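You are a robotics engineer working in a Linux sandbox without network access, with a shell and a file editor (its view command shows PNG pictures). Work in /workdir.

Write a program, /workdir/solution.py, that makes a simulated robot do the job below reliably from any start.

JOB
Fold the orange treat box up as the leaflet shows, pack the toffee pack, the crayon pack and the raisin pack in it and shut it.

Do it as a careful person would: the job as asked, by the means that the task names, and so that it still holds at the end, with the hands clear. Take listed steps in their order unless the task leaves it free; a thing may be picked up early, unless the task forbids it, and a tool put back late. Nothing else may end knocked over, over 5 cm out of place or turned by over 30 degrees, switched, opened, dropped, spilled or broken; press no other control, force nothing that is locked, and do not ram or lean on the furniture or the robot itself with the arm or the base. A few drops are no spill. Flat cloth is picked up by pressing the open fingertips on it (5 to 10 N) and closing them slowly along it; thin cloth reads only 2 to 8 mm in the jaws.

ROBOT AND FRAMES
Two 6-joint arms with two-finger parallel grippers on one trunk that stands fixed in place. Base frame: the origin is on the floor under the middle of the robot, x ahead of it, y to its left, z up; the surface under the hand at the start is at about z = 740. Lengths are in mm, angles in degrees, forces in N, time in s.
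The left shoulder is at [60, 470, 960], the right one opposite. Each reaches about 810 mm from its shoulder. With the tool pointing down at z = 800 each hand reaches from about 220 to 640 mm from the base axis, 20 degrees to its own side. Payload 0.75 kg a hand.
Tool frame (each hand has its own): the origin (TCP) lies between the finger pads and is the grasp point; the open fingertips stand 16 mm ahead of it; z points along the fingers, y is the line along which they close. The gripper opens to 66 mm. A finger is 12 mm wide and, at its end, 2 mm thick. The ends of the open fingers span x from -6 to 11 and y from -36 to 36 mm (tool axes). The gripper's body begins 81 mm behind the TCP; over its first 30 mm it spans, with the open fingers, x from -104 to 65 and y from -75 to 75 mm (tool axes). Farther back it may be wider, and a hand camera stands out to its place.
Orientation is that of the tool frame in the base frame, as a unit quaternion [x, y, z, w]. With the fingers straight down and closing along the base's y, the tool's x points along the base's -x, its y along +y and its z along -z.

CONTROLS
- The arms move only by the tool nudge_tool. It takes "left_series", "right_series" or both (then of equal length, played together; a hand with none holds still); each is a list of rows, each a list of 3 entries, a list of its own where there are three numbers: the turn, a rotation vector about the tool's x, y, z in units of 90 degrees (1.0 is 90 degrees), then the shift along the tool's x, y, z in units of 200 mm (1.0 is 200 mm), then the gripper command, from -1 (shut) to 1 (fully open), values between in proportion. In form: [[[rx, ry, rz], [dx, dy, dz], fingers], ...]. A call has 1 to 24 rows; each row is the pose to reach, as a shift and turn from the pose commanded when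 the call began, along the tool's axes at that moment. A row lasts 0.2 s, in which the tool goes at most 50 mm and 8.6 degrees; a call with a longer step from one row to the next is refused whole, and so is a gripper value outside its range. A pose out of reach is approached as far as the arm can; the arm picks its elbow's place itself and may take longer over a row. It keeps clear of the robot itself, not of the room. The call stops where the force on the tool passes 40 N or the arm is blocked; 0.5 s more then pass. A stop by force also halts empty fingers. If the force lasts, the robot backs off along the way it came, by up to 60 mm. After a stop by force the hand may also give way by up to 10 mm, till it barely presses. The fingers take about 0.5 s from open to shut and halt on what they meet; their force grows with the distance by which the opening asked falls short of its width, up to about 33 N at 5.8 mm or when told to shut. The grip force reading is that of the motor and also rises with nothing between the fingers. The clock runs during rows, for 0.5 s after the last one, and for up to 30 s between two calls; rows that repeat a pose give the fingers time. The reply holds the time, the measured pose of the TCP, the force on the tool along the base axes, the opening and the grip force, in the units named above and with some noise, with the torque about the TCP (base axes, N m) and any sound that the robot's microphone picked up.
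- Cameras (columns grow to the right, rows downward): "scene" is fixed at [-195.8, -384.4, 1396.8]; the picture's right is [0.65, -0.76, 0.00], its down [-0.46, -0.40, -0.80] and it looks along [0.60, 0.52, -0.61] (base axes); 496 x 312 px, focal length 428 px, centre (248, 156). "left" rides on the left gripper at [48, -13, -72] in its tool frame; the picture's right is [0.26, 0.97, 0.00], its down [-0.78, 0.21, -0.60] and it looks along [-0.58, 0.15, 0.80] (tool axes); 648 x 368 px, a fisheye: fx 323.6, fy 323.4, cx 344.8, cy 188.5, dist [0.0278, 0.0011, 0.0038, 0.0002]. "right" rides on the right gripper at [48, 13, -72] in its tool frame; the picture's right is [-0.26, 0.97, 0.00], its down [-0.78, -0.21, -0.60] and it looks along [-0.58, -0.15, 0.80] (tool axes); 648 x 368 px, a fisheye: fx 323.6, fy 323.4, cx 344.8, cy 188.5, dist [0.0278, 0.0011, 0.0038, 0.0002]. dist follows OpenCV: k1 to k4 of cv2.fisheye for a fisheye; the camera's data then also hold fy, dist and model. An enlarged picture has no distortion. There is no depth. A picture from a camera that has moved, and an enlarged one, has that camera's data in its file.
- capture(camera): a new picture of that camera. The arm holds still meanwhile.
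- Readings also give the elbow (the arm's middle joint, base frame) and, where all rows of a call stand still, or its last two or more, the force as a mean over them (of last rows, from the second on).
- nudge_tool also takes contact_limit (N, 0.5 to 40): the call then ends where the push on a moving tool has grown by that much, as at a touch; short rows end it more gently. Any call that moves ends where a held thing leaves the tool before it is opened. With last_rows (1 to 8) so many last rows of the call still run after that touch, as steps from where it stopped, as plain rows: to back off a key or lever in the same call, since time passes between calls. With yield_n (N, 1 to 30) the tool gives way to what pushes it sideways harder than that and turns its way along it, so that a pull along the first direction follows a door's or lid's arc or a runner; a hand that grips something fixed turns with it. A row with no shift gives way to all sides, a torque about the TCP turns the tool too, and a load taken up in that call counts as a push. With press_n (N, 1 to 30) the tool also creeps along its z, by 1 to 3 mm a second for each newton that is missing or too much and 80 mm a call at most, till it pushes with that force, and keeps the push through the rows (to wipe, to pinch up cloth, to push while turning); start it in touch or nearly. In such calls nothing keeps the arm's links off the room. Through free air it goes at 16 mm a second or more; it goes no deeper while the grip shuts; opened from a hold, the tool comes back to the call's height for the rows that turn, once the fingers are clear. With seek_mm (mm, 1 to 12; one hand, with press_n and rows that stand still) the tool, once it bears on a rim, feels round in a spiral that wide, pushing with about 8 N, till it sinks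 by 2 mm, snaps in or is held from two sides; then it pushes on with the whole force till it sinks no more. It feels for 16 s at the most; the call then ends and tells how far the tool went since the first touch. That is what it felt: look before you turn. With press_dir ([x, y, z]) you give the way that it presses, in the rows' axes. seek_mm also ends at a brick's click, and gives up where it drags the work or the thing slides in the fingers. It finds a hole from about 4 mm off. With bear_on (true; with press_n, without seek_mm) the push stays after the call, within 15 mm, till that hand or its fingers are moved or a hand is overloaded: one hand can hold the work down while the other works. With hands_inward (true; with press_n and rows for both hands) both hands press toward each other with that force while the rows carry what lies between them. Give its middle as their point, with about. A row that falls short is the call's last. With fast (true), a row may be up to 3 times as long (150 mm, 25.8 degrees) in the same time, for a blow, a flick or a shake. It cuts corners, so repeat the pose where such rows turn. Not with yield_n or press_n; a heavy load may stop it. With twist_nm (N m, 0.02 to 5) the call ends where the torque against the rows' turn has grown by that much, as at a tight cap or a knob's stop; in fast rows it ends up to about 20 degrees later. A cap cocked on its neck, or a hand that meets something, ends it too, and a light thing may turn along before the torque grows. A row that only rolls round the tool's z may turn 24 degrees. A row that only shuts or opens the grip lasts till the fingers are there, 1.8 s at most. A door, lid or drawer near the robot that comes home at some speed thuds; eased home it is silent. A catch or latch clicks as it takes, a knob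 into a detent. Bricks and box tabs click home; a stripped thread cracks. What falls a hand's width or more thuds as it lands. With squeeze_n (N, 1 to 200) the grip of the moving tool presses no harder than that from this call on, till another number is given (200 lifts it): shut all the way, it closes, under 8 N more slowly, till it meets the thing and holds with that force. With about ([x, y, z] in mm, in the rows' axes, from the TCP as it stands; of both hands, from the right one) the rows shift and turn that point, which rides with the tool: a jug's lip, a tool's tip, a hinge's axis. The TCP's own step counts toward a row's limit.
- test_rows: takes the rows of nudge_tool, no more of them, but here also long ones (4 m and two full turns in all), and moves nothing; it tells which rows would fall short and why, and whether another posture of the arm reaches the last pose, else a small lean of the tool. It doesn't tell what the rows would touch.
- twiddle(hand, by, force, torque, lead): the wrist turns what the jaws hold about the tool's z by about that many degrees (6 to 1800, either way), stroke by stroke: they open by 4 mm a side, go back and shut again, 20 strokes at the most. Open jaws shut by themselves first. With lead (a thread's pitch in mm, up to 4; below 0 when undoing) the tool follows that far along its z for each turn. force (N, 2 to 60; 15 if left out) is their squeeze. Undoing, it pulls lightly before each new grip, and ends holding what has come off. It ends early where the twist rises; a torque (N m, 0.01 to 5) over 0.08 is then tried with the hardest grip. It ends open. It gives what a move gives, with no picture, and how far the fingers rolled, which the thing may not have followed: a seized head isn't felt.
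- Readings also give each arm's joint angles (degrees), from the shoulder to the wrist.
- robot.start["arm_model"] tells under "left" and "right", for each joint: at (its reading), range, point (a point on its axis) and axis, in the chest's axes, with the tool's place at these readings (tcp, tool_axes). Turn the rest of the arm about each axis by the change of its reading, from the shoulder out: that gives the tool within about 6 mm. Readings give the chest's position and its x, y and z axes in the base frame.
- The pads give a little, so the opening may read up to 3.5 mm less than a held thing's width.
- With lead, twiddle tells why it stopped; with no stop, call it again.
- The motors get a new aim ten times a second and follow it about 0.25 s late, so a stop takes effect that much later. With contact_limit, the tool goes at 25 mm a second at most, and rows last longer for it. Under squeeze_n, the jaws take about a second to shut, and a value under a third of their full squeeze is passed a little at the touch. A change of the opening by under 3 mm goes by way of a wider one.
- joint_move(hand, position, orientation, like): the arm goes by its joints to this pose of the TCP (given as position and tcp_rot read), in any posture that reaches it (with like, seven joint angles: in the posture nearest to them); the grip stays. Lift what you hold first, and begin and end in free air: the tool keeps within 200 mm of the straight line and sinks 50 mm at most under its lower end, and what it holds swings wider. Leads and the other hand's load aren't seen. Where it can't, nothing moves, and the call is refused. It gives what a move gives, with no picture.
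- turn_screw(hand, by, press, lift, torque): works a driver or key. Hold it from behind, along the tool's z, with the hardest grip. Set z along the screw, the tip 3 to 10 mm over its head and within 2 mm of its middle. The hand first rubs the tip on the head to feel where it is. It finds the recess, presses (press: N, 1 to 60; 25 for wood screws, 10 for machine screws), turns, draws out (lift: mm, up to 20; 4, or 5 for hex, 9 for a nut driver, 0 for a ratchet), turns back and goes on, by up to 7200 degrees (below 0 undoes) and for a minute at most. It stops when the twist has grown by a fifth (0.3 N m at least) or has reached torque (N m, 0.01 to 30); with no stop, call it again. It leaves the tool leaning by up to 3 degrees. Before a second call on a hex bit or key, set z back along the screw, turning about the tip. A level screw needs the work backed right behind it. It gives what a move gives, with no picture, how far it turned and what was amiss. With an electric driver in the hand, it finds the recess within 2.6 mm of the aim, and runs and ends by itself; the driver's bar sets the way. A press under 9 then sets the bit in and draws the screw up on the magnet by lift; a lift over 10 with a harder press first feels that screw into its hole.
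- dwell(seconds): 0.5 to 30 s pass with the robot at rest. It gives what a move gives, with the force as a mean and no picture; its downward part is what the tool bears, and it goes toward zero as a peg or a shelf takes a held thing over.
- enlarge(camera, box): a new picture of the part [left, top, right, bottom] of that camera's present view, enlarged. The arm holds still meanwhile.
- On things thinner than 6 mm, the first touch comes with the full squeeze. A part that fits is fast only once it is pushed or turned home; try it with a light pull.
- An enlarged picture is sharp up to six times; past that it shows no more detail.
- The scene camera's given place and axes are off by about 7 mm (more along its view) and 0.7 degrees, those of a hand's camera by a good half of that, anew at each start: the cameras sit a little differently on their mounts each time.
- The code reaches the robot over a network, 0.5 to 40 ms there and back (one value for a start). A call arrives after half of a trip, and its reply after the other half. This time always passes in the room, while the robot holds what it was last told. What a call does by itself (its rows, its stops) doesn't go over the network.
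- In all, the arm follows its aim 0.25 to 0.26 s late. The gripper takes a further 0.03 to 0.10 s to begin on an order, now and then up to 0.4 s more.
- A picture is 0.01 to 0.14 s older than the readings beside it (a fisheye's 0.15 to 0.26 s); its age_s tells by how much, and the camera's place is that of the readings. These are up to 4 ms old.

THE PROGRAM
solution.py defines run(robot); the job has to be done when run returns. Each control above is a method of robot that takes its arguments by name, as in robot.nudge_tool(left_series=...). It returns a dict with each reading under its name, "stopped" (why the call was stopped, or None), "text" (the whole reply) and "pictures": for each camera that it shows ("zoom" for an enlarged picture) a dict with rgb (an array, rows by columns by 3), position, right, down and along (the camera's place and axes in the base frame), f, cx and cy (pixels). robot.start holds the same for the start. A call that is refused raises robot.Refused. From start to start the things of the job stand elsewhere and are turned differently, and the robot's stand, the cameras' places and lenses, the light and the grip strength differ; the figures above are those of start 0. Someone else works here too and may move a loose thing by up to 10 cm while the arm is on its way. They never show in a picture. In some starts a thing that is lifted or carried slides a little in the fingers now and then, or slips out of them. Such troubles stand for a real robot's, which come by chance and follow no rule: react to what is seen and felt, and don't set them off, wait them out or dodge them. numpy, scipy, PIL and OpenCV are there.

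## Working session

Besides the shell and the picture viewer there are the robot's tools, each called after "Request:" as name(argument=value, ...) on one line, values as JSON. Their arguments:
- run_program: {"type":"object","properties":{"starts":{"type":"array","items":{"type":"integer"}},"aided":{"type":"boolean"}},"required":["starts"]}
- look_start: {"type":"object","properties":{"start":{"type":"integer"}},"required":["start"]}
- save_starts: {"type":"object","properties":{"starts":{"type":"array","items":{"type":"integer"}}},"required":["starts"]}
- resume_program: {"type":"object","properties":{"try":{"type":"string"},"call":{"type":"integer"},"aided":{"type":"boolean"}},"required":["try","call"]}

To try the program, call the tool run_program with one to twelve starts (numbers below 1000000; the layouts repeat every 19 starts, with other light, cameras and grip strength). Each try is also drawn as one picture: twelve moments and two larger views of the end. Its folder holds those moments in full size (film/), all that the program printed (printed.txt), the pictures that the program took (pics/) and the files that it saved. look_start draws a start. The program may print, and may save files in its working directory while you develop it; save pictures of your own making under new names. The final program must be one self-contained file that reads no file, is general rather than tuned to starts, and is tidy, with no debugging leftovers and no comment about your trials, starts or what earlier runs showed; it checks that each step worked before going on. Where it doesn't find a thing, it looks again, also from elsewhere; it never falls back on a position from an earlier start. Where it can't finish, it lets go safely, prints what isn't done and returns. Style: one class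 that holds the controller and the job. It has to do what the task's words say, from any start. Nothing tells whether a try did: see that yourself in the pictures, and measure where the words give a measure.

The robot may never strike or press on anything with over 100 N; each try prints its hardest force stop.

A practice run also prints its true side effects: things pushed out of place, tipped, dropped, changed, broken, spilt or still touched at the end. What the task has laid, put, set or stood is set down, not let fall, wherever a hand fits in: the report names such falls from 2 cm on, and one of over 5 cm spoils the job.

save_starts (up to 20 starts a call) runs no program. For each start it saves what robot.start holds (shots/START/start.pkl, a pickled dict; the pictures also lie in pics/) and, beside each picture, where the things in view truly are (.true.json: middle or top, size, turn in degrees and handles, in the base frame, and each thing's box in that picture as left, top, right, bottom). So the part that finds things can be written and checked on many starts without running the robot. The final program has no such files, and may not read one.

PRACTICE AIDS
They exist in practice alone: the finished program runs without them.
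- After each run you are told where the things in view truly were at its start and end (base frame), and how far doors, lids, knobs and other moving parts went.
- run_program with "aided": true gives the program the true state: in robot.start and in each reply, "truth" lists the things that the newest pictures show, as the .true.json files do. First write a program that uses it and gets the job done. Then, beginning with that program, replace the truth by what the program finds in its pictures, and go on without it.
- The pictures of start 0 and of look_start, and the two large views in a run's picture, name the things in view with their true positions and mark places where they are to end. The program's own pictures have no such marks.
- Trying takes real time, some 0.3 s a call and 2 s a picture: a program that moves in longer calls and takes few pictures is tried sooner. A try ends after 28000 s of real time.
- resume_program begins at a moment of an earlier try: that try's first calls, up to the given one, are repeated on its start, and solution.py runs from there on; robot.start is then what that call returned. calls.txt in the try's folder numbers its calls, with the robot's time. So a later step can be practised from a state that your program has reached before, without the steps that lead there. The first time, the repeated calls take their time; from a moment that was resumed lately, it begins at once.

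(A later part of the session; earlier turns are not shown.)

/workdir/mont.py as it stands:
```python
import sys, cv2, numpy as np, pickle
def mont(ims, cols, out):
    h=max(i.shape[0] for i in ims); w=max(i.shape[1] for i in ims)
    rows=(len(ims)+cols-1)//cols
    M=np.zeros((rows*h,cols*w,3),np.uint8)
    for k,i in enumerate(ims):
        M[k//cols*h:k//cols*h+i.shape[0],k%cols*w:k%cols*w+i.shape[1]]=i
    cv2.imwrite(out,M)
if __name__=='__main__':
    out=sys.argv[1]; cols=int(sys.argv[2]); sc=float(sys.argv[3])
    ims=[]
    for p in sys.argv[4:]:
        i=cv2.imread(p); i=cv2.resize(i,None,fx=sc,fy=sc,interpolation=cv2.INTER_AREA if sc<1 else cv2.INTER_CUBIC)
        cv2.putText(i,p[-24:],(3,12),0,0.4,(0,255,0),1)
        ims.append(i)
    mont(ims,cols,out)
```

Request:
run_program(starts=[5], aided=true)

```text
start 5: the program crashed; ended at 19 s after 17 calls; force stops 1, the hardest at 40 N; side effects: treat box is still touched; picture: runs/012_start5/film.png
truly, at the start (base frame, mm): orange treat box middle [399.0, 89.0, 741.0], turned -88.0 degrees; toffee pack middle [337.0, -168.0, 749.0], turned -99.0 degrees; orange treat box inside top [403.0, 89.0, 743.0], turned -88.0 degrees; crayon pack middle [540.0, -110.0, 748.0], turned -93.0 degrees; raisin pack middle [519.0, -186.0, 749.0], turned -90.0 degrees; orange treat box back wall middle [475.0, 91.0, 741.0], turned to -0.0 degrees (shut 90.0, open 0.0); orange treat box front wall middle [323.0, 86.0, 741.0], turned to 0.0 degrees (shut 90.0, open 0.0); orange treat box left outer wall middle [395.0, 197.0, 741.0], turned to -0.0 degrees (shut 90.0, open 0.0); orange treat box left back ear middle [470.0, 193.0, 741.0], turned to 0.0 degrees (shut 90.0, open 0.0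); orange treat box left front ear middle [321.0, 188.0, 741.0], turned to -0.0 degrees (shut 90.0, open 0.0); orange treat box left wall top middle [394.0, 224.0, 741.0], turned to -0.0 degrees (shut 90.0, open 0.0); orange treat box right outer wall middle [403.0, -19.0, 741.0], turned to -0.0 degrees (shut 90.0, open 0.0); orange treat box left inner wall middle [393.0, 251.0, 741.0], turned to 0.0 degrees (shut 90.0, open 0.0); orange treat box right back ear middle [477.0, -11.0, 741.0], turned to 0.0 degrees (shut 90.0, open 0.0); orange treat box right front ear middle [328.0, -16.0, 741.0], turned to -0.0 degrees (shut 90.0, open 0.0); orange treat box lid middle [549.0, 94.0, 741.0], turned to -0.0 degrees (shut 90.0, open 0.0)
truly, at the end (base frame, mm): orange treat box middle [397.0, 85.0, 741.0], turned -88.0 degrees; toffee pack middle [337.0, -168.0, 749.0], turned -99.0 degrees; orange treat box inside top [401.0, 86.0, 743.0], turned -88.0 degrees; crayon pack middle [540.0, -110.0, 748.0], turned -93.0 degrees; raisin pack middle [519.0, -186.0, 749.0], turned -90.0 degrees; orange treat box left front ear middle [319.0, 184.0, 742.0], turned to 0.1 degrees (shut 90.0, open 0.0); orange treat box left wall top middle [392.0, 221.0, 741.0], turned to -0.0 degrees (shut 90.0, open 0.0); orange treat box left outer wall middle [393.0, 193.0, 741.0], turned to 0.0 degrees (shut 90.0, open 0.0); orange treat box front wall middle [322.0, 82.0, 742.0], turned to 0.3 degrees (shut 90.0, open 0.0); orange treat box left inner wall middle [391.0, 248.0, 741.0], turned to -0.0 degrees (shut 90.0, open 0.0); orange treat box right outer wall middle [401.0, -23.0, 742.0], turned to 0.8 degrees (shut 90.0, open 0.0); orange treat box back wall middle [473.0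, 88.0, 741.0], turned to 0.0 degrees (shut 90.0, open 0.0); orange treat box right front ear middle [327.0, -19.0, 742.0], turned to 0.0 degrees (shut 90.0, open 0.0); orange treat box right wall top middle [402.0, -50.0, 742.0], turned to -0.0 degrees (shut 90.0, open 0.0); orange treat box right back ear middle [476.0, -14.0, 742.0], turned to 0.0 degrees (shut 90.0, open 0.0); handle tip middle [359.0, 342.0, 746.0], turned 0.0 degrees
truly, parts that move: orange treat box back wall turns from 90 (shut) to 0 (open) degrees: -0 at the start, -0 to -0 on the way, 0 at the end; orange treat box front wall turns from 90 (shut) to 0 (open) degrees: 0 at the start, 0 to 0.3 on the way, 0.3 at the end; orange treat box left outer wall turns from 90 (shut) to 0 (open) degrees: -0 at the start, -0 to -0 on the way, 0 at the end; orange treat box left back ear turns from 90 (shut) to 0 (open) degrees: 0 at the start, 0 to 0 on the way, 0 at the end; orange treat box left front ear turns from 90 (shut) to 0 (open) degrees: -0 at the start, -0 to 0.1 on the way, 0.1 at the end; orange treat box left wall top turns from 90 (shut) to 0 (open) degrees: -0 at the start, -0 to -0 on the way, -0 at the end; orange treat box right outer wall turns from 90 (shut) to 0 (open) degrees: -0 at the start, -0 to 0.8 on the way, 0.8 at the end; orange treat box left inner wall turns from 90 (shut) to 0 (open) degrees: 0 at the start, 0 to 0 on the way, -0 at the end
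4 above L[-68.  115.3  86.1] e[ 2.  -1.5  0.8] R[-11.4 -21.5  96. ] e[-1.4 -1.5 -4. ] box[0. 0. 1.] 0 t0 
8 near L[-69.2 116.7  36.2] e[ 0.8 -0.1  2.9] R[ -9.4 -20.1  11.4] e[ 0.6 -0.1 -0.6] box[0. 0. 1.] 0 t0 
9 touch R[ -8.7 -18.3   6.3] e[1.3 1.7 3.3] box[0. 0. 1.] 0 t0 
10 press R[-10.6 -21.5   5.7] e[-2.  -3.2 -0.5] box[-1. -3.  1.] 0 t0 ro=1
[5.9, 10.2, 21.3]
fin offset [ -0.  -21.2  25.3]
11 down 4 L[-70.3 114.8  30.8] e[-0.3 -2.   1.5] box[-2. -3.  1.] 0 t0 ro=1
[-2.0, 0.4, 2.3]
12 down 2 L[-69.2 116.2  27.7] e[ 0.8 -0.6  0.5] box[-2. -3.  1.] 0 t0 ro=1
[-2.5, 0.9, 3.1]
13 down 0 L[-68.5 115.8  27.7] e[ 1.5 -1.   2.4] box[-2. -3.  1.] 0 t0 ro=1
[0.7, 3.8, 7.3]
14 down -2 L[-68.4 116.2  27.6] e[ 1.6 -0.6  4.3] box[-2. -4.  1.] 0 t0 ro=1
[-1.1, 2.2, 8.4]
MARK held call 14 t 17.1
   ! 17 stops so far: 1, the hardest at 40 N | stopped in row 6 (left hand): the force on the tool passed its limit at 40 N (the readings are from after the stop); the commanded pose is now the measured one
Traceback (most recent call last):
  File "solution.py", line 351, in run
    c.go(step=2,hold=1,left=[(fin((X,y,z),A),)]); c.say('lift',['left'])
    ~~~~^^^^^^^^^^^^^^^^^^^^^^^^^^^^^^^^^^^^^^^^
  File "solution.py", line 282, in go
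    self.follow(paths, hold=max(hold, int(exact)), free=free or exact)
    ~~~~~~~~~~~^^^^^^^^^^^^^^^^^^^^^^^^^^^^^^^^^^^^^^^^^^^^^^^^^^^^^^^
  File "solution.py", line 223, in follow
    self.send(tracks)
    ~~~~~~~~~^^^^^^^^
  File "solution.py", line 204, in send
    raise GiveUp("a move was cut short: %s" % (self.reply["stopped"] or "out of reach"))
<run_path>.GiveUp: a move was cut short: stopped in row 6 (left hand): the force on the tool passed its limit at 40 N (the readings are from after the stop); the commanded pose is now the measured one
```

```bash
cd /workdir && ls && cat src/a_head.py && cat src/m_ctrl.py
```

```text
__pycache__
b
core0.py
core1.py
dev.py
ex
geo.py
kin0.py
last
lib.py
mock.py
mont.py
pics
plot.py
pnp5.pkl
pnp6.pkl
runs
shots
solution.py
src
start0
t.py
t2.py
v
vis0.py
"""Folds the roll-end treat box, packs three small packs into it and shuts it."""
from types import SimpleNamespace

import cv2
import numpy as np
from scipy import ndimage
from scipy.spatial.transform import Rotation

HANDS = ("left", "right")
TABLE = 740.0
TIP = np.array([3.5, 0.0, 16.0])
FULL = 66.0
JOINTS = [0, 1, 3, 4, 5, 6]
JOINT_LOW = np.radians([-170, -100, 10, -170, -100, -172])
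JOINT_HIGH = np.radians([170, 67, 172, 170, 122, 172])
# How far each joint trails its command after turning backward (row 0) and forward (row 1).
JOINT_LAG = np.radians([[0.16, 1.4, 0.6, 0.1, 0.25, 0.15], [-0.15, -0.6, -0.35, -0.25, -0.25, -0.1]])
JOINT_STIFFNESS = np.array([40.0, 230.0, 190.0, 9.0, 33.0, 9.0])
# The hand behind its fingers, as (lowest corner, highest corner) in tool axes.
HAND_BLOCKS = np.array([
    [[-20, -75, -100], [22, 75, -73]], [[-40, -25, -135], [12, 25, -98]], [[-113, -22, -138], [-38, 22, -92]],
    [[20, -24, -92], [63, 24, -68]], [[-42, -42, -225], [42, 42, -135]]], float)
UP = np.array([0.0, 0.0, 1.0])


class GiveUp(Exception):
    """A step of the job could not be done."""


def unit(v):
    v = np.asarray(v, float)
    return v / np.linalg.norm(v, axis=-1, keepdims=True)


def rot(v):
    """Rotation matrix of a rotation vector in radians."""
    angle = np.sqrt(v[0] ** 2 + v[1] ** 2 + v[2] ** 2)
    if angle < 1e-12:
        return np.eye(3)
    x, y, z = np.asarray(v) / angle
    k = np.array([[0, -z, y], [z, 0, -x], [-y, x, 0]])
    return np.eye(3) + np.sin(angle) * k + (1 - np.cos(angle)) * k @ k


def rotvec(matrix):
    return Rotation.from_matrix(matrix).as_rotvec()


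def turn(axis, degrees):
    return rot(unit(axis) * np.radians(degrees))


def heading(degrees):
    return np.array([np.cos(np.radians(degrees)), np.sin(np.radians(degrees)), 0.0])


def attitude(facing, lean=0.0, toward=0.0):
    """Tool axes: fingers down, hand camera facing that way, then fingers leant toward a heading."""
    down = np.diag([-1.0, 1.0, -1.0])
    return turn(heading(toward - 90), lean) @ turn(UP, facing) @ down


def make_arm(start, hand):
    model, chest = start["arm_model"][hand], np.array(start["chest position"])
    rest = np.radians(model["at"])[JOINTS]
    return SimpleNamespace(
        rest=rest, points=np.array(model["point"])[JOINTS] + chest, axes=unit(np.array(model["axis"])[JOINTS]),
        tcp=np.array(model["tcp"]) + chest, frame=Rotation.from_matrix(np.array(model["tool_axes"]).T).as_matrix(),
        offset=np.zeros(6), mount=np.zeros(6), lag=JOINT_LAG.copy(),
        sent=rest.copy(), goal=rest.copy(), read=rest.copy(), width=FULL, push=np.zeros(3),
        lead=np.zeros(6))


def forward(arm, q):
    """Pose of the TCP at joint angles q, with the joints' points and axes."""
    frame, shift, points, axes = np.eye(3), np.zeros(3), [], []
    for axis, point, angle in zip(arm.axes, arm.points, q - arm.rest):
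        points.append(frame @ point + shift)
        axes.append(frame @ axis)
        step = rot(axis * angle)
        shift = shift + frame @ (point - step @ point)
        frame = frame @ step
    return frame @ arm.tcp + shift, frame @ arm.frame, np.array(points), np.array(axes)


def inverse(arm, place, frame, q):
    """Joint angles near q for a pose of the TCP, or None."""
    q = q.copy()
    for _ in range(40):
        p, r, points, axes = forward(arm, q)
        miss = np.r_[place - p, rotvec(frame @ r.T)]
        if np.abs(miss[:3]).max() < 0.01 and np.abs(miss[3:]).max() < 1e-4:
            return q
        step = np.linalg.lstsq(np.vstack([np.cross(axes, p - points).T, axes.T]), miss, rcond=None)[0]
        q += step * min(1.0, 0.3 / np.abs(step).max())
    return None


def deflection(arm, q, force):
    """How far the joints must be commanded beyond q for the fingertips to push with a force."""
    place, frame, points, axes = forward(arm, q + arm.offset)
    return np.cross(axes, place + frame @ TIP - points) @ force / 1000 / JOINT_STIFFNESS


def hand_blocks(width):
    """The hand with its fingers at an opening, as blocks in tool axes."""
    slices = [(-5, 11, 0, 7, 4, 16), (-11, 14, 1, 13, -12, 4), (-18, 18, 2, 19, -28, -12), (-27, 28, 4, 27, -73, -28)]
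    fingers = [[[x0, min(ys), z0], [x1, max(ys), z1]] for x0, x1, y0, y1, z0, z1 in slices for side in (-1, 1)
               for ys in [(side * (width / 2 + y0), side * (width / 2 + y1))]]
    return np.r_[HAND_BLOCKS, fingers]


def block_points(blocks, spacing=14.0):
    """Points along the edges of blocks."""
    points = []
    for low, high in blocks:
        grid = np.stack(np.meshgrid(*(np.linspace(a, b, 2 + int((b - a) / spacing)) for a, b in zip(low, high))), -1)
        points.append(grid[((grid == low) | (grid == high)).sum(-1) >= 2])
    return np.concatenate(points)


def gap_to_blocks(points, blocks):
    beyond = np.maximum(blocks[:, 0] - points[:, None], points[:, None] - blocks[:, 1])
    return (np.linalg.norm(beyond.clip(0), axis=-1) + beyond.max(-1).clip(None, 0)).min()


def arm_gap(arms, angles, widths):
    """The least distance between the two hands and forearms."""
    shapes = []
    for hand in HANDS:
        place, frame, joints, _ = forward(arms[hand], angles[hand])
        blocks = hand_blocks(widths[hand])
        forearm = joints[4] + np.linspace(0, 1, 12)[:, None] * (joints[2] - joints[4])
        shapes.append((place, frame, blocks, block_points(blocks) @ frame.T + place, forearm))
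    return min(min(gap_to_blocks((other[3] - place) @ frame, blocks),
                   gap_to_blocks((other[4] - place) @ frame, blocks) - 35)
               for (place, frame, blocks, _, _), other in zip(shapes, shapes[::-1]))


class BoxPacker:
    """Drives both arms and does the job."""

    def __init__(self, robot):
        self.robot = robot
        self.reply = robot.start
        self.arms = {hand: make_arm(robot.start, hand) for hand in HANDS}
        self.origin, self.axes = np.zeros(3), np.eye(3)

    # ------------------------------------------------------------------ arms

    def pose(self, hand, aimed=False):
        """Where the middle of the fingertips is (or is aimed), and the tool axes, in the base frame."""
        arm = self.arms[hand]
        place, frame = forward(arm, (arm.goal if aimed else arm.read) + arm.offset)[:2]
        return place + frame @ TIP, frame

    def joints_for(self, hand, tip, frame, near=None):
        """Joint readings that put the fingertips at a pose, or None where it is out of reach."""
        arm = self.arms[hand]
        q = inverse(arm, tip - frame @ TIP, frame, (arm.goal if near is None else near) + arm.offset)
        if q is None or np.any(q - arm.offset < JOINT_LOW) or np.any(q - arm.offset > JOINT_HIGH):
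            return None
        return q - arm.offset

    def take_reply(self, reply):
        self.reply = reply
        for hand, arm in self.arms.items():
            angles = np.radians(reply[hand + "_joint angles"])[JOINTS]
            frame = Rotation.from_quat(reply[hand + "_tcp_rot"]).as_matrix()
            q = inverse(arm, np.array(reply[hand + "_position"]), frame, angles)
            arm.read = angles if q is None else q

    def send(self, tracks):
        """Plays, for each hand, an equally long list of (joint command, opening)."""
        count = len(next(iter(tracks.values())))
        before = {hand: self.arms[hand].sent for hand in tracks}
        rows = []
        for k in range(count):
            parts = 1
            for hand, track in tracks.items():
                a, b = (forward(self.arms[hand], q) for q in (before[hand], track[k][0]))
                size = max(np.linalg.norm(a[0] - b[0]) / 46, np.linalg.norm(rotvec(a[1].T @ b[1])) / 0.14)
                parts = max(parts, int(np.ceil(size)))
            for part in range(1, parts + 1):
                rows.append({hand: (before[hand] + (track[k][0] - before[hand]) * part / parts, track[k][1])
                             for hand, track in tracks.items()})
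            before = {hand: track[k][0] for hand, track in tracks.items()}
        for first in range(0, len(rows), 24):
            batch, series = rows[first:first + 24], {}
            for hand in tracks:
                arm = self.arms[hand]
                p0, r0 = forward(arm, arm.sent)[:2]
                series[hand + "_series"] = [
                    [(rotvec(r0.T @ r) / (np.pi / 2)).tolist(), (r0.T @ (p - p0) / 200).tolist(), 2 * width / FULL - 1]
                    for (p, r, _, _), width in ((forward(arm, row[hand][0]), row[hand][1]) for row in batch)]
            self.take_reply(self.robot.nudge_tool(**series))
            cut = bool(self.reply["stopped"]) or "out of reach" in self.reply["text"]
            for hand in tracks:
                arm = self.arms[hand]
                arm.sent, arm.width = batch[-1][hand]
                if cut:
                    arm.sent, arm.goal = arm.read - arm.lag.mean(0), arm.read.copy()
            if cut:
                raise GiveUp("a move was cut short: %s" % (self.reply["stopped"] or "out of reach"))

    def follow(self, paths, hold=0, free=True):
        """Follows lists of (joint readings, opening), leading each joint by what friction holds it back."""
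        count = max(len(path) for path in paths.values()) + hold
        tracks, runs = {}, {}
        for hand, path in paths.items():
            arm = self.arms[hand]
            at, command, run, track = arm.read.copy(), arm.sent - arm.lead, np.zeros(6), []
            for k in range(count):
                q, width = path[min(k, len(path) - 1)]
                step = q - at
                moves = np.abs(step) > np.radians(0.03)
                command = np.where(moves, q - np.where(step > 0, arm.lag[1], arm.lag[0]), command)
                run = np.where(moves, np.where(run * step > 0, run + step, step), run)
                at = np.where(moves, q, at)
                arm.lead = deflection(arm, q, arm.push) if arm.push.any() else np.zeros(6)
                track.append((command + arm.lead, width))
            arm.goal, tracks[hand], runs[hand] = path[-1][0], track, run
        self.send(tracks)
        if free and hold:
            for hand, run in runs.items():
                arm = self.arms[hand]
                for j in np.flatnonzero(np.abs(run) > np.radians(0.1)):
                    side = int(run[j] > 0)
                    arm.lag[side, j] += 0.6 * (arm.read[j] - arm.sent[j] - arm.lag[side, j])

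    def plan(self, hand, poses, step=8.0):
        """Joint path along straight lines through poses (tip, frame, opening) of the base frame."""
        arm = self.arms[hand]
        tip, frame = self.pose(hand, aimed=True)
        q, width, path = arm.goal, arm.width, []
        for to_tip, to_frame, to_width in poses:
            to_width = width if to_width is None else to_width
            twist = rotvec(frame.T @ to_frame)
            parts = int(max(1, np.ceil(np.linalg.norm(to_tip - tip) / step),
                            np.ceil(np.degrees(np.linalg.norm(twist)) / min(7.0, step / 2))))
            for t in np.arange(1, parts + 1) / parts:
                q = self.joints_for(hand, tip + (to_tip - tip) * t, frame @ rot(twist * t), q)
                if q is None:
                    raise GiveUp("the %s hand cannot reach %s" % (hand, np.round(to_tip)))
                path.append((q, width + (to_width - width) * t))
            tip, frame, width = to_tip, to_frame, to_width
        return path

    def settle(self, hands, within=0.8, tries=3):
        """Corrects hands in free air until their fingertips are where they are aimed."""
        for _ in range(tries):
            late = [hand for hand in hands
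                    if np.linalg.norm(self.pose(hand)[0] - self.pose(hand, aimed=True)[0]) > within]
            if not late:
                return
            self.follow({hand: [(self.arms[hand].goal, self.arms[hand].width)] for hand in late}, hold=1)

    def press(self, hand, force):
        """Bears down on what the fingertips touch, without sliding, until the hand is moved again."""
        arm = self.arms[hand]
        lead = deflection(arm, arm.read, -force * UP)
        slack = (arm.lag[0] - arm.lag[1]) / 2
        command = arm.read - arm.lag.mean(0) + lead + np.clip(lead, -slack, slack)
        arm.goal = arm.read.copy()
        self.send({hand: [(arm.sent + (command - arm.sent) * t, arm.width) for t in (0.5, 1.0)]})

    def to_base(self, point):
        return self.origin + self.axes @ np.asarray(point, float)

    def to_box(self, point):
        return (np.asarray(point, float) - self.origin) @ self.axes

    def go(self, step=8.0, hold=0, free=False, exact=False, **routes):
        """Moves hands together through waypoints (point, frame, opening) given in the box's frame."""
        paths = {}
        for hand, route in routes.items():
            frame, poses = self.pose(hand, aimed=True)[1], []
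            for point, *more in route:
                frame = self.axes @ more[0] if more and more[0] is not None else frame
                poses.append((self.to_base(point), frame, more[1] if len(more) > 1 else None))
            paths[hand] = self.plan(hand, poses, step)
        self.follow(paths, hold=max(hold, int(exact)), free=free or exact)
        if exact:
            self.settle(list(routes))
```

```bash
cd /workdir && cat dev.py && cat ex/e1.py && cat mock.py && cat b && ls runs/012_start5 runs/012_start5/pics && cat runs/012_start5/printed.txt | tail -40
```

```text
import pickle, os, copy
np.set_printoptions(precision=1, suppress=True, linewidth=200)
SHORT={'front wall':'F','back wall':'B','lid':'LID','tuck flap':'TK','left front ear':'lfe','right front ear':'rfe','left back ear':'lbe','right back ear':'rbe','left outer wall':'lo','left wall top':'lt','left inner wall':'li','right outer wall':'ro','right wall top':'rt','right inner wall':'ri','left lid wing':'lw','right lid wing':'rw'}
class Spy:
    def __init__(s, robot): s.r=robot; s.n=0; s.start=robot.start; s.Refused=robot.Refused; s.truth=robot.start.get('truth'); s.T={}; s.note(robot.start)
    def note(s,r):
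        if r.get('truth'):
            s.truth=r['truth']
            for t in r['truth']: s.T[t['name']]=t
    def __getattr__(s,k):
        f=getattr(s.r,k)
        def g(**kw):
            r=f(**kw); s.n+=1; s.note(r)
            odd=[l for l in r['text'].split('\n') if not l.startswith(('t:','left_','right_','chest','taken','left joints allow','right joints allow','truth'))]
            if odd and k!='enlarge': print('   !',s.n,' | '.join(odd)[:200])
            return r
        return g
class Dev(BoxPacker):
    def __init__(s, robot, state=None):
        spy=Spy(robot)
        if state:
            d=pickle.load(open(state,'rb')); spy.n=d.pop('n'); s.__dict__.update(d); s.robot=spy
            if type(robot).__name__=='Mock': robot.sync(s)
        else: super().__init__(spy)
    def mark(s,name):
        d={k:v for k,v in s.__dict__.items() if k!='robot'}; d['n']=s.robot.n; d.setdefault('scene',s.robot.start.get('pictures',{}).get('scene'))
        pickle.dump(d,open(name+'.pkl','wb')); print('MARK',name,'call',s.robot.n,'t',s.reply['t'])
    def true_box(s):
        b=s.robot.T['orange treat box']; s.origin=np.array([b['centre'][0],b['centre'][1],TABLE]); s.axes=turn(UP,b['yaw']+90)
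    def cal5(s):
        s.arms['left'].offset=np.radians([-2.65,-0.68,0.64,6.6,0.58,-1.16]); s.arms['right'].offset=np.radians([.18,-.16,.23,.32,-.86,-2.93])
        s.arms['left'].mount=np.array([6.22,.09,-1.58,.003,-.005,0]); s.arms['right'].mount=np.array([-4.84,-4.71,9.6,.003,.002,0])
    def say(s,tag='',hands=HANDS):
        o='%d %s'%(s.robot.n,tag)
        for h in hands:
            p=s.to_box(s.pose(h)[0]); o+=' %s%s e%s'%(h[0].upper(),p,p-s.to_box(s.pose(h,True)[0]))
        T={t['name']:t for t in s.robot.truth or []}
        b=T.get('orange treat box')
        if b: o+=' box%s %.0f t%s'%(s.to_box(b['centre']).round(),b['yaw']+90-np.degrees(np.arctan2(s.axes[1,0],s.axes[0,0])),b['tilt'])
        o+=' '+' '.join('%s=%.0f'%(v,T['orange treat box '+k]['now']) for k,v in SHORT.items() if 'orange treat box '+k in T and abs(T['orange treat box '+k]['now'])>0.5)
        print(o)
    def shot(s,r=150,at=(30,0,30)):
        p=getattr(s,'scene',None) or s.robot.start['pictures']['scene']
        s.scene=p; d=s.to_base(at)-p['position']; z=d@p['along']; u=p['cx']+p['f']*(d@p['right'])/z; v=p['cy']+p['f']*(d@p['down'])/z; w=p['f']*r/z
        s.robot.enlarge(camera='scene',box=[int(max(0,u-w*1.4)),int(max(0,v-w*.88)),int(min(496,u+w*1.4)),int(min(312,v+w*.88))])
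    def probe(s,h,tip,frame,n=24):
        a=s.arms[h]; p0,r0=forward(a,a.sent)[:2]; p=np.array(tip,float)-frame@TIP
        if type(s.robot.r).__name__=='Mock': return
        rows=[[(rotvec(r0.T@frame)*k/n/(np.pi/2)).tolist(),(r0.T@(p-p0)*k/n/200).tolist(),1] for k in range(1,n+1)]
        print('probe from',p0+r0@TIP,'to',tip,s.robot.r.test_rows(**{h+'_series':rows})['text'][:170].replace('\n',' ')); s.robot.n+=1
def fin(p,R,w=66):
    y=R[:,1]*np.sign(R[2,1]); return np.array(p,float)+y*w/2
def run(robot):
    c=Dev(robot); c.cal5(); c.true_box()
    H=attitude(70,35,70); A=attitude(0,50,-90); X=-70
    c.go(step=30,exact=True,right=[((-10,-20,100),H,66)],left=[(fin((X,138,60),A),A,66)]); c.say('above')
    c.go(step=15,exact=True,right=[((-10,-20,12),)],left=[(fin((X,138,8),A),)]); c.say('near')
    c.go(step=3,hold=1,right=[((-10,-20,3),)]); c.say('touch',['right'])
    c.press('right',15); c.say('press',['right']); print(c.reply['right_wrist_force'])
    print('fin offset',fin((0,0,0),A))
    for z in (4,2,0,-2):
        c.go(step=3,hold=1,left=[(fin((X,138,z),A),)]); c.say('down %d'%z,['left']); print(c.reply['left_wrist_force'])
    c.mark('held'); c.robot.capture(camera='left'); c.robot.capture(camera='right')
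    for y,z in ((130,-1),(125,-1),(120,-1),(115,-1),(110,-1),(110,3),(110,7),(110,12),(108,16)):
        c.go(step=2,hold=1,left=[(fin((X,y,z),A),)]); c.say('lift',['left'])
        if (y,z)==(115,-1): c.robot.capture(camera='left')
    c.shot(); c.robot.capture(camera='left'); c.mark('lifted')
import sys,pickle,json,runpy,os,copy,numpy as np
from scipy.spatial.transform import Rotation as Rot
GAP=float(os.environ.get('GAP',20))
class Mock:
    class Refused(Exception): pass
    def __init__(s,G,n,state=None):
        s.G=G; s.start=pickle.load(open(f'/workdir/shots/{n}/start.pkl','rb')); T={}
        for c in ['scene','left','right']:
            for t in json.load(open(f'/workdir/shots/{n}/pics/000_{c}.true.json'))['things']: T[t['name']]=t
        s.start['truth']=list(T.values()); s.t=0; s.calls=0; s.pics=0
        s.arms={h:G['make_arm'](s.start,h) for h in('left','right')}; s.q={h:a.rest.copy() for h,a in s.arms.items()}; s.c=copy.deepcopy(s.q); s.w={h:66 for h in s.q}
        s.qlog=[]
    def sync(s,dev):
        for h,a in dev.arms.items(): s.q[h]=a.read.copy(); s.c[h]=a.sent.copy()
    def nudge_tool(s,**kw):
        G=s.G
        H=[h for h in s.q if kw.get(h+'_series') is not None]; base={h:G['forward'](s.arms[h],s.c[h])[:2] for h in H}
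        n=len(kw[H[0]+'_series']); assert 1<=n<=24; gaps=[]
        for k in range(n):
            for h in H:
                r,d,g=kw[h+'_series'][k]; a=s.arms[h]; p0,r0=base[h]
                assert -1<=g<=1
                s.c[h]=G['inverse'](a,p0+r0@np.array(d)*200,r0@G['rot'](np.array(r)*np.pi/2),s.c[h]); s.w[h]=(g+1)*33
                s.q[h]=np.clip(s.q[h],s.c[h]+G['JOINT_LAG'][1],s.c[h]+G['JOINT_LAG'][0])
                s.qlog.append((h,s.q[h].copy()))
            gaps.append(G['arm_gap'](s.arms,s.c,s.w))
        if min(gaps)<GAP: print('   GAP call',s.calls+1,np.round(gaps).astype(int))
        s.t+=n*.2+.5; s.calls+=1
        return s.reply()
    def reply(s):
        o=dict(stopped=None,text='t: 0',t=round(s.t,1),truth=s.start['truth'])
        for h,q in s.q.items():
            p,r=s.G['forward'](s.arms[h],q)[:2]
            o[h+'_position']=p; o[h+'_tcp_rot']=Rot.from_matrix(r).as_quat(); o[h+'_joint angles']=np.insert(np.degrees(q),2,0); o[h+'_wrist_force']=[0,0,0]; o[h+'_grip_width']=s.w[h]; o[h+'_gripper_force']=0
        return o
    def dwell(s,seconds): s.t+=seconds; return s.reply()
    def capture(s,camera): s.pics+=1; return dict(text='taken',stopped=None,pictures={camera:s.start['pictures'][camera]})
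    def enlarge(s,camera,box): s.pics+=1; return dict(text='taken',stopped=None,pictures={'zoom':s.start['pictures'][camera]})
if __name__=='__main__':
    os.makedirs('/tmp/m',exist_ok=True); os.chdir('/tmp/m')
    G=runpy.run_path('/workdir/solution.py')
    m=Mock(G,int(sys.argv[1]) if len(sys.argv)>1 else 5)
    G['run'](m)
    print('mock ok t=%.0f calls=%d pics=%d'%(m.t,m.calls,m.pics))
    for h in m.q:
        Q=np.degrees([q for k,q in m.qlog if k==h])
        if len(Q): print(h,Q.min(0).round(),Q.max(0).round())
#!/bin/bash
cd /workdir; cat src/*.py dev.py $1 > solution.py; python3 -m py_compile solution.py
runs/012_start5:
calls.txt
film
film.png
held.pkl
pics
printed.txt
solution.py

runs/012_start5/pics:
000_left.json
000_left.png
000_right.json
000_right.png
000_scene.json
000_scene.png
017_left.json
017_left.png
018_right.json
018_right.png
4 above L[-68.  115.3  86.1] e[ 2.  -1.5  0.8] R[-11.4 -21.5  96. ] e[-1.4 -1.5 -4. ] box[0. 0. 1.] 0 t0 
8 near L[-69.2 116.7  36.2] e[ 0.8 -0.1  2.9] R[ -9.4 -20.1  11.4] e[ 0.6 -0.1 -0.6] box[0. 0. 1.] 0 t0 
9 touch R[ -8.7 -18.3   6.3] e[1.3 1.7 3.3] box[0. 0. 1.] 0 t0 
10 press R[-10.6 -21.5   5.7] e[-2.  -3.2 -0.5] box[-1. -3.  1.] 0 t0 ro=1
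[5.9, 10.2, 21.3]
fin offset [ -0.  -21.2  25.3]
11 down 4 L[-70.3 114.8  30.8] e[-0.3 -2.   1.5] box[-2. -3.  1.] 0 t0 ro=1
[-2.0, 0.4, 2.3]
12 down 2 L[-69.2 116.2  27.7] e[ 0.8 -0.6  0.5] box[-2. -3.  1.] 0 t0 ro=1
[-2.5, 0.9, 3.1]
13 down 0 L[-68.5 115.8  27.7] e[ 1.5 -1.   2.4] box[-2. -3.  1.] 0 t0 ro=1
[0.7, 3.8, 7.3]
14 down -2 L[-68.4 116.2  27.6] e[ 1.6 -0.6  4.3] box[-2. -4.  1.] 0 t0 ro=1
[-1.1, 2.2, 8.4]
MARK held call 14 t 17.1
   ! 17 stops so far: 1, the hardest at 40 N | stopped in row 6 (left hand): the force on the tool passed its limit at 40 N (the readings are from after the stop); the commanded pose is now the measured one
Traceback (most recent call last):
  File "solution.py", line 351, in run
    c.go(step=2,hold=1,left=[(fin((X,y,z),A),)]); c.say('lift',['left'])
    ~~~~^^^^^^^^^^^^^^^^^^^^^^^^^^^^^^^^^^^^^^^^
  File "solution.py", line 282, in go
    self.follow(paths, hold=max(hold, int(exact)), free=free or exact)
    ~~~~~~~~~~~^^^^^^^^^^^^^^^^^^^^^^^^^^^^^^^^^^^^^^^^^^^^^^^^^^^^^^^
  File "solution.py", line 223, in follow
    self.send(tracks)
    ~~~~~~~~~^^^^^^^^
  File "solution.py", line 204, in send
    raise GiveUp("a move was cut short: %s" % (self.reply["stopped"] or "out of reach"))
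<run_path>.GiveUp: a move was cut short: stopped in row 6 (left hand): the force on the tool passed its limit at 40 N (the readings are from after the stop); the commanded pose is now the measured one
```

View /workdir/runs/012_start5/film.png

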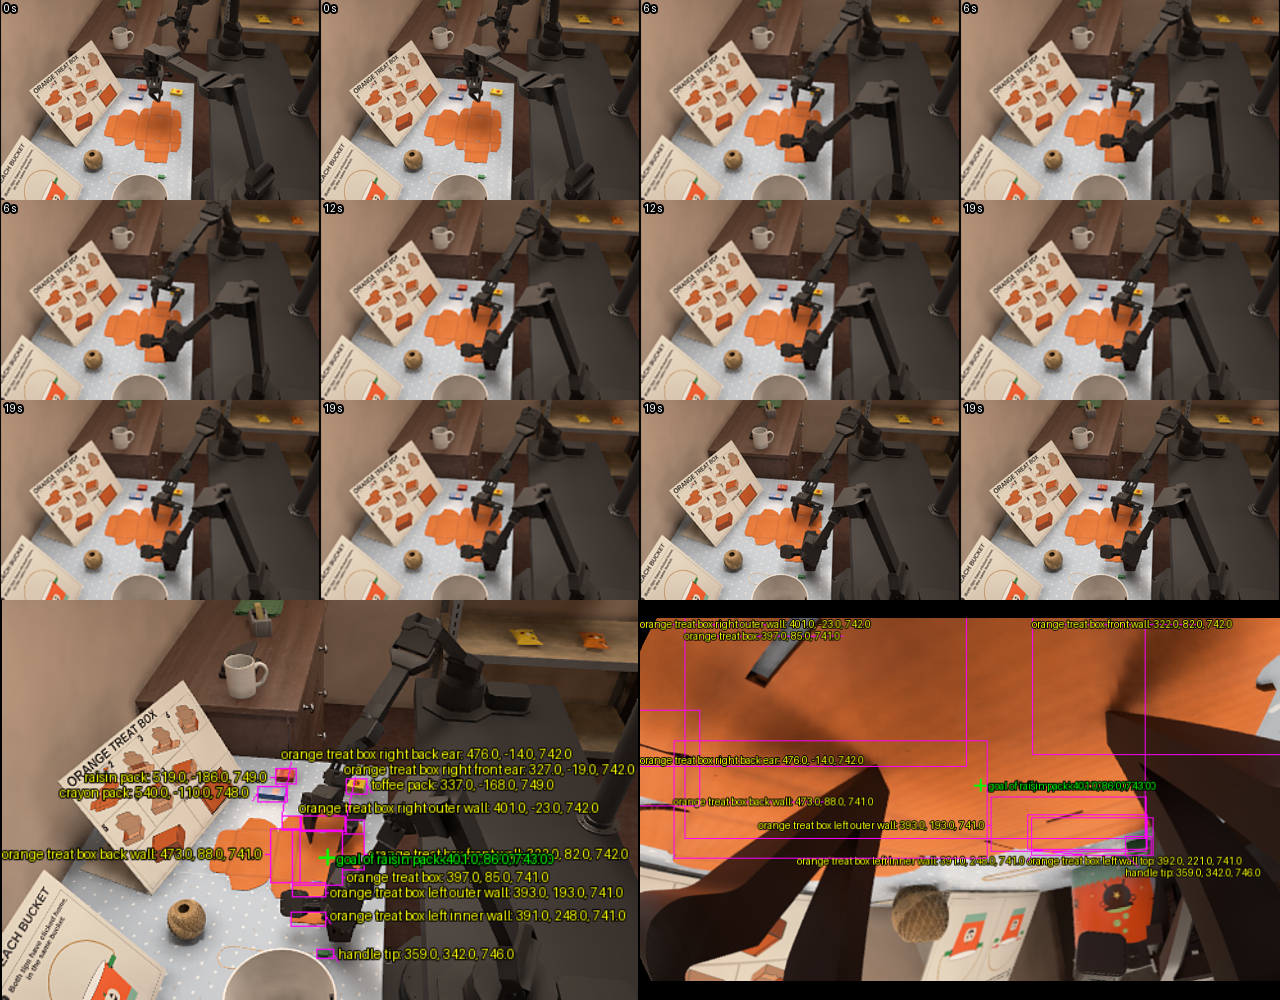

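```bash
cd /workdir && rm -f v/a.png && python3 mont.py v/a.png 2 1.0 runs/012_start5/pics/017_left.png runs/012_start5/pics/018_right.png && cat runs/012_start5/calls.txt | cut -c1-200; nproc; free -g
```

```text
1 3.0 s nudge_tool
2 3.9 s nudge_tool
3 4.9 s nudge_tool
4 5.8 s nudge_tool
5 7.8 s nudge_tool
6 8.7 s nudge_tool
7 9.7 s nudge_tool
8 10.6 s nudge_tool
9 12.1 s nudge_tool
10 13.1 s nudge_tool
11 14.2 s nudge_tool
12 15.2 s nudge_tool
13 16.1 s nudge_tool
14 17.1 s nudge_tool
15 17.1 s capture
16 17.1 s capture
17 18.9 s nudge_tool
2
               total        used        free      shared  buff/cache   available
Mem:               3           0           3           0           0           3
Swap:              0           0           0
```

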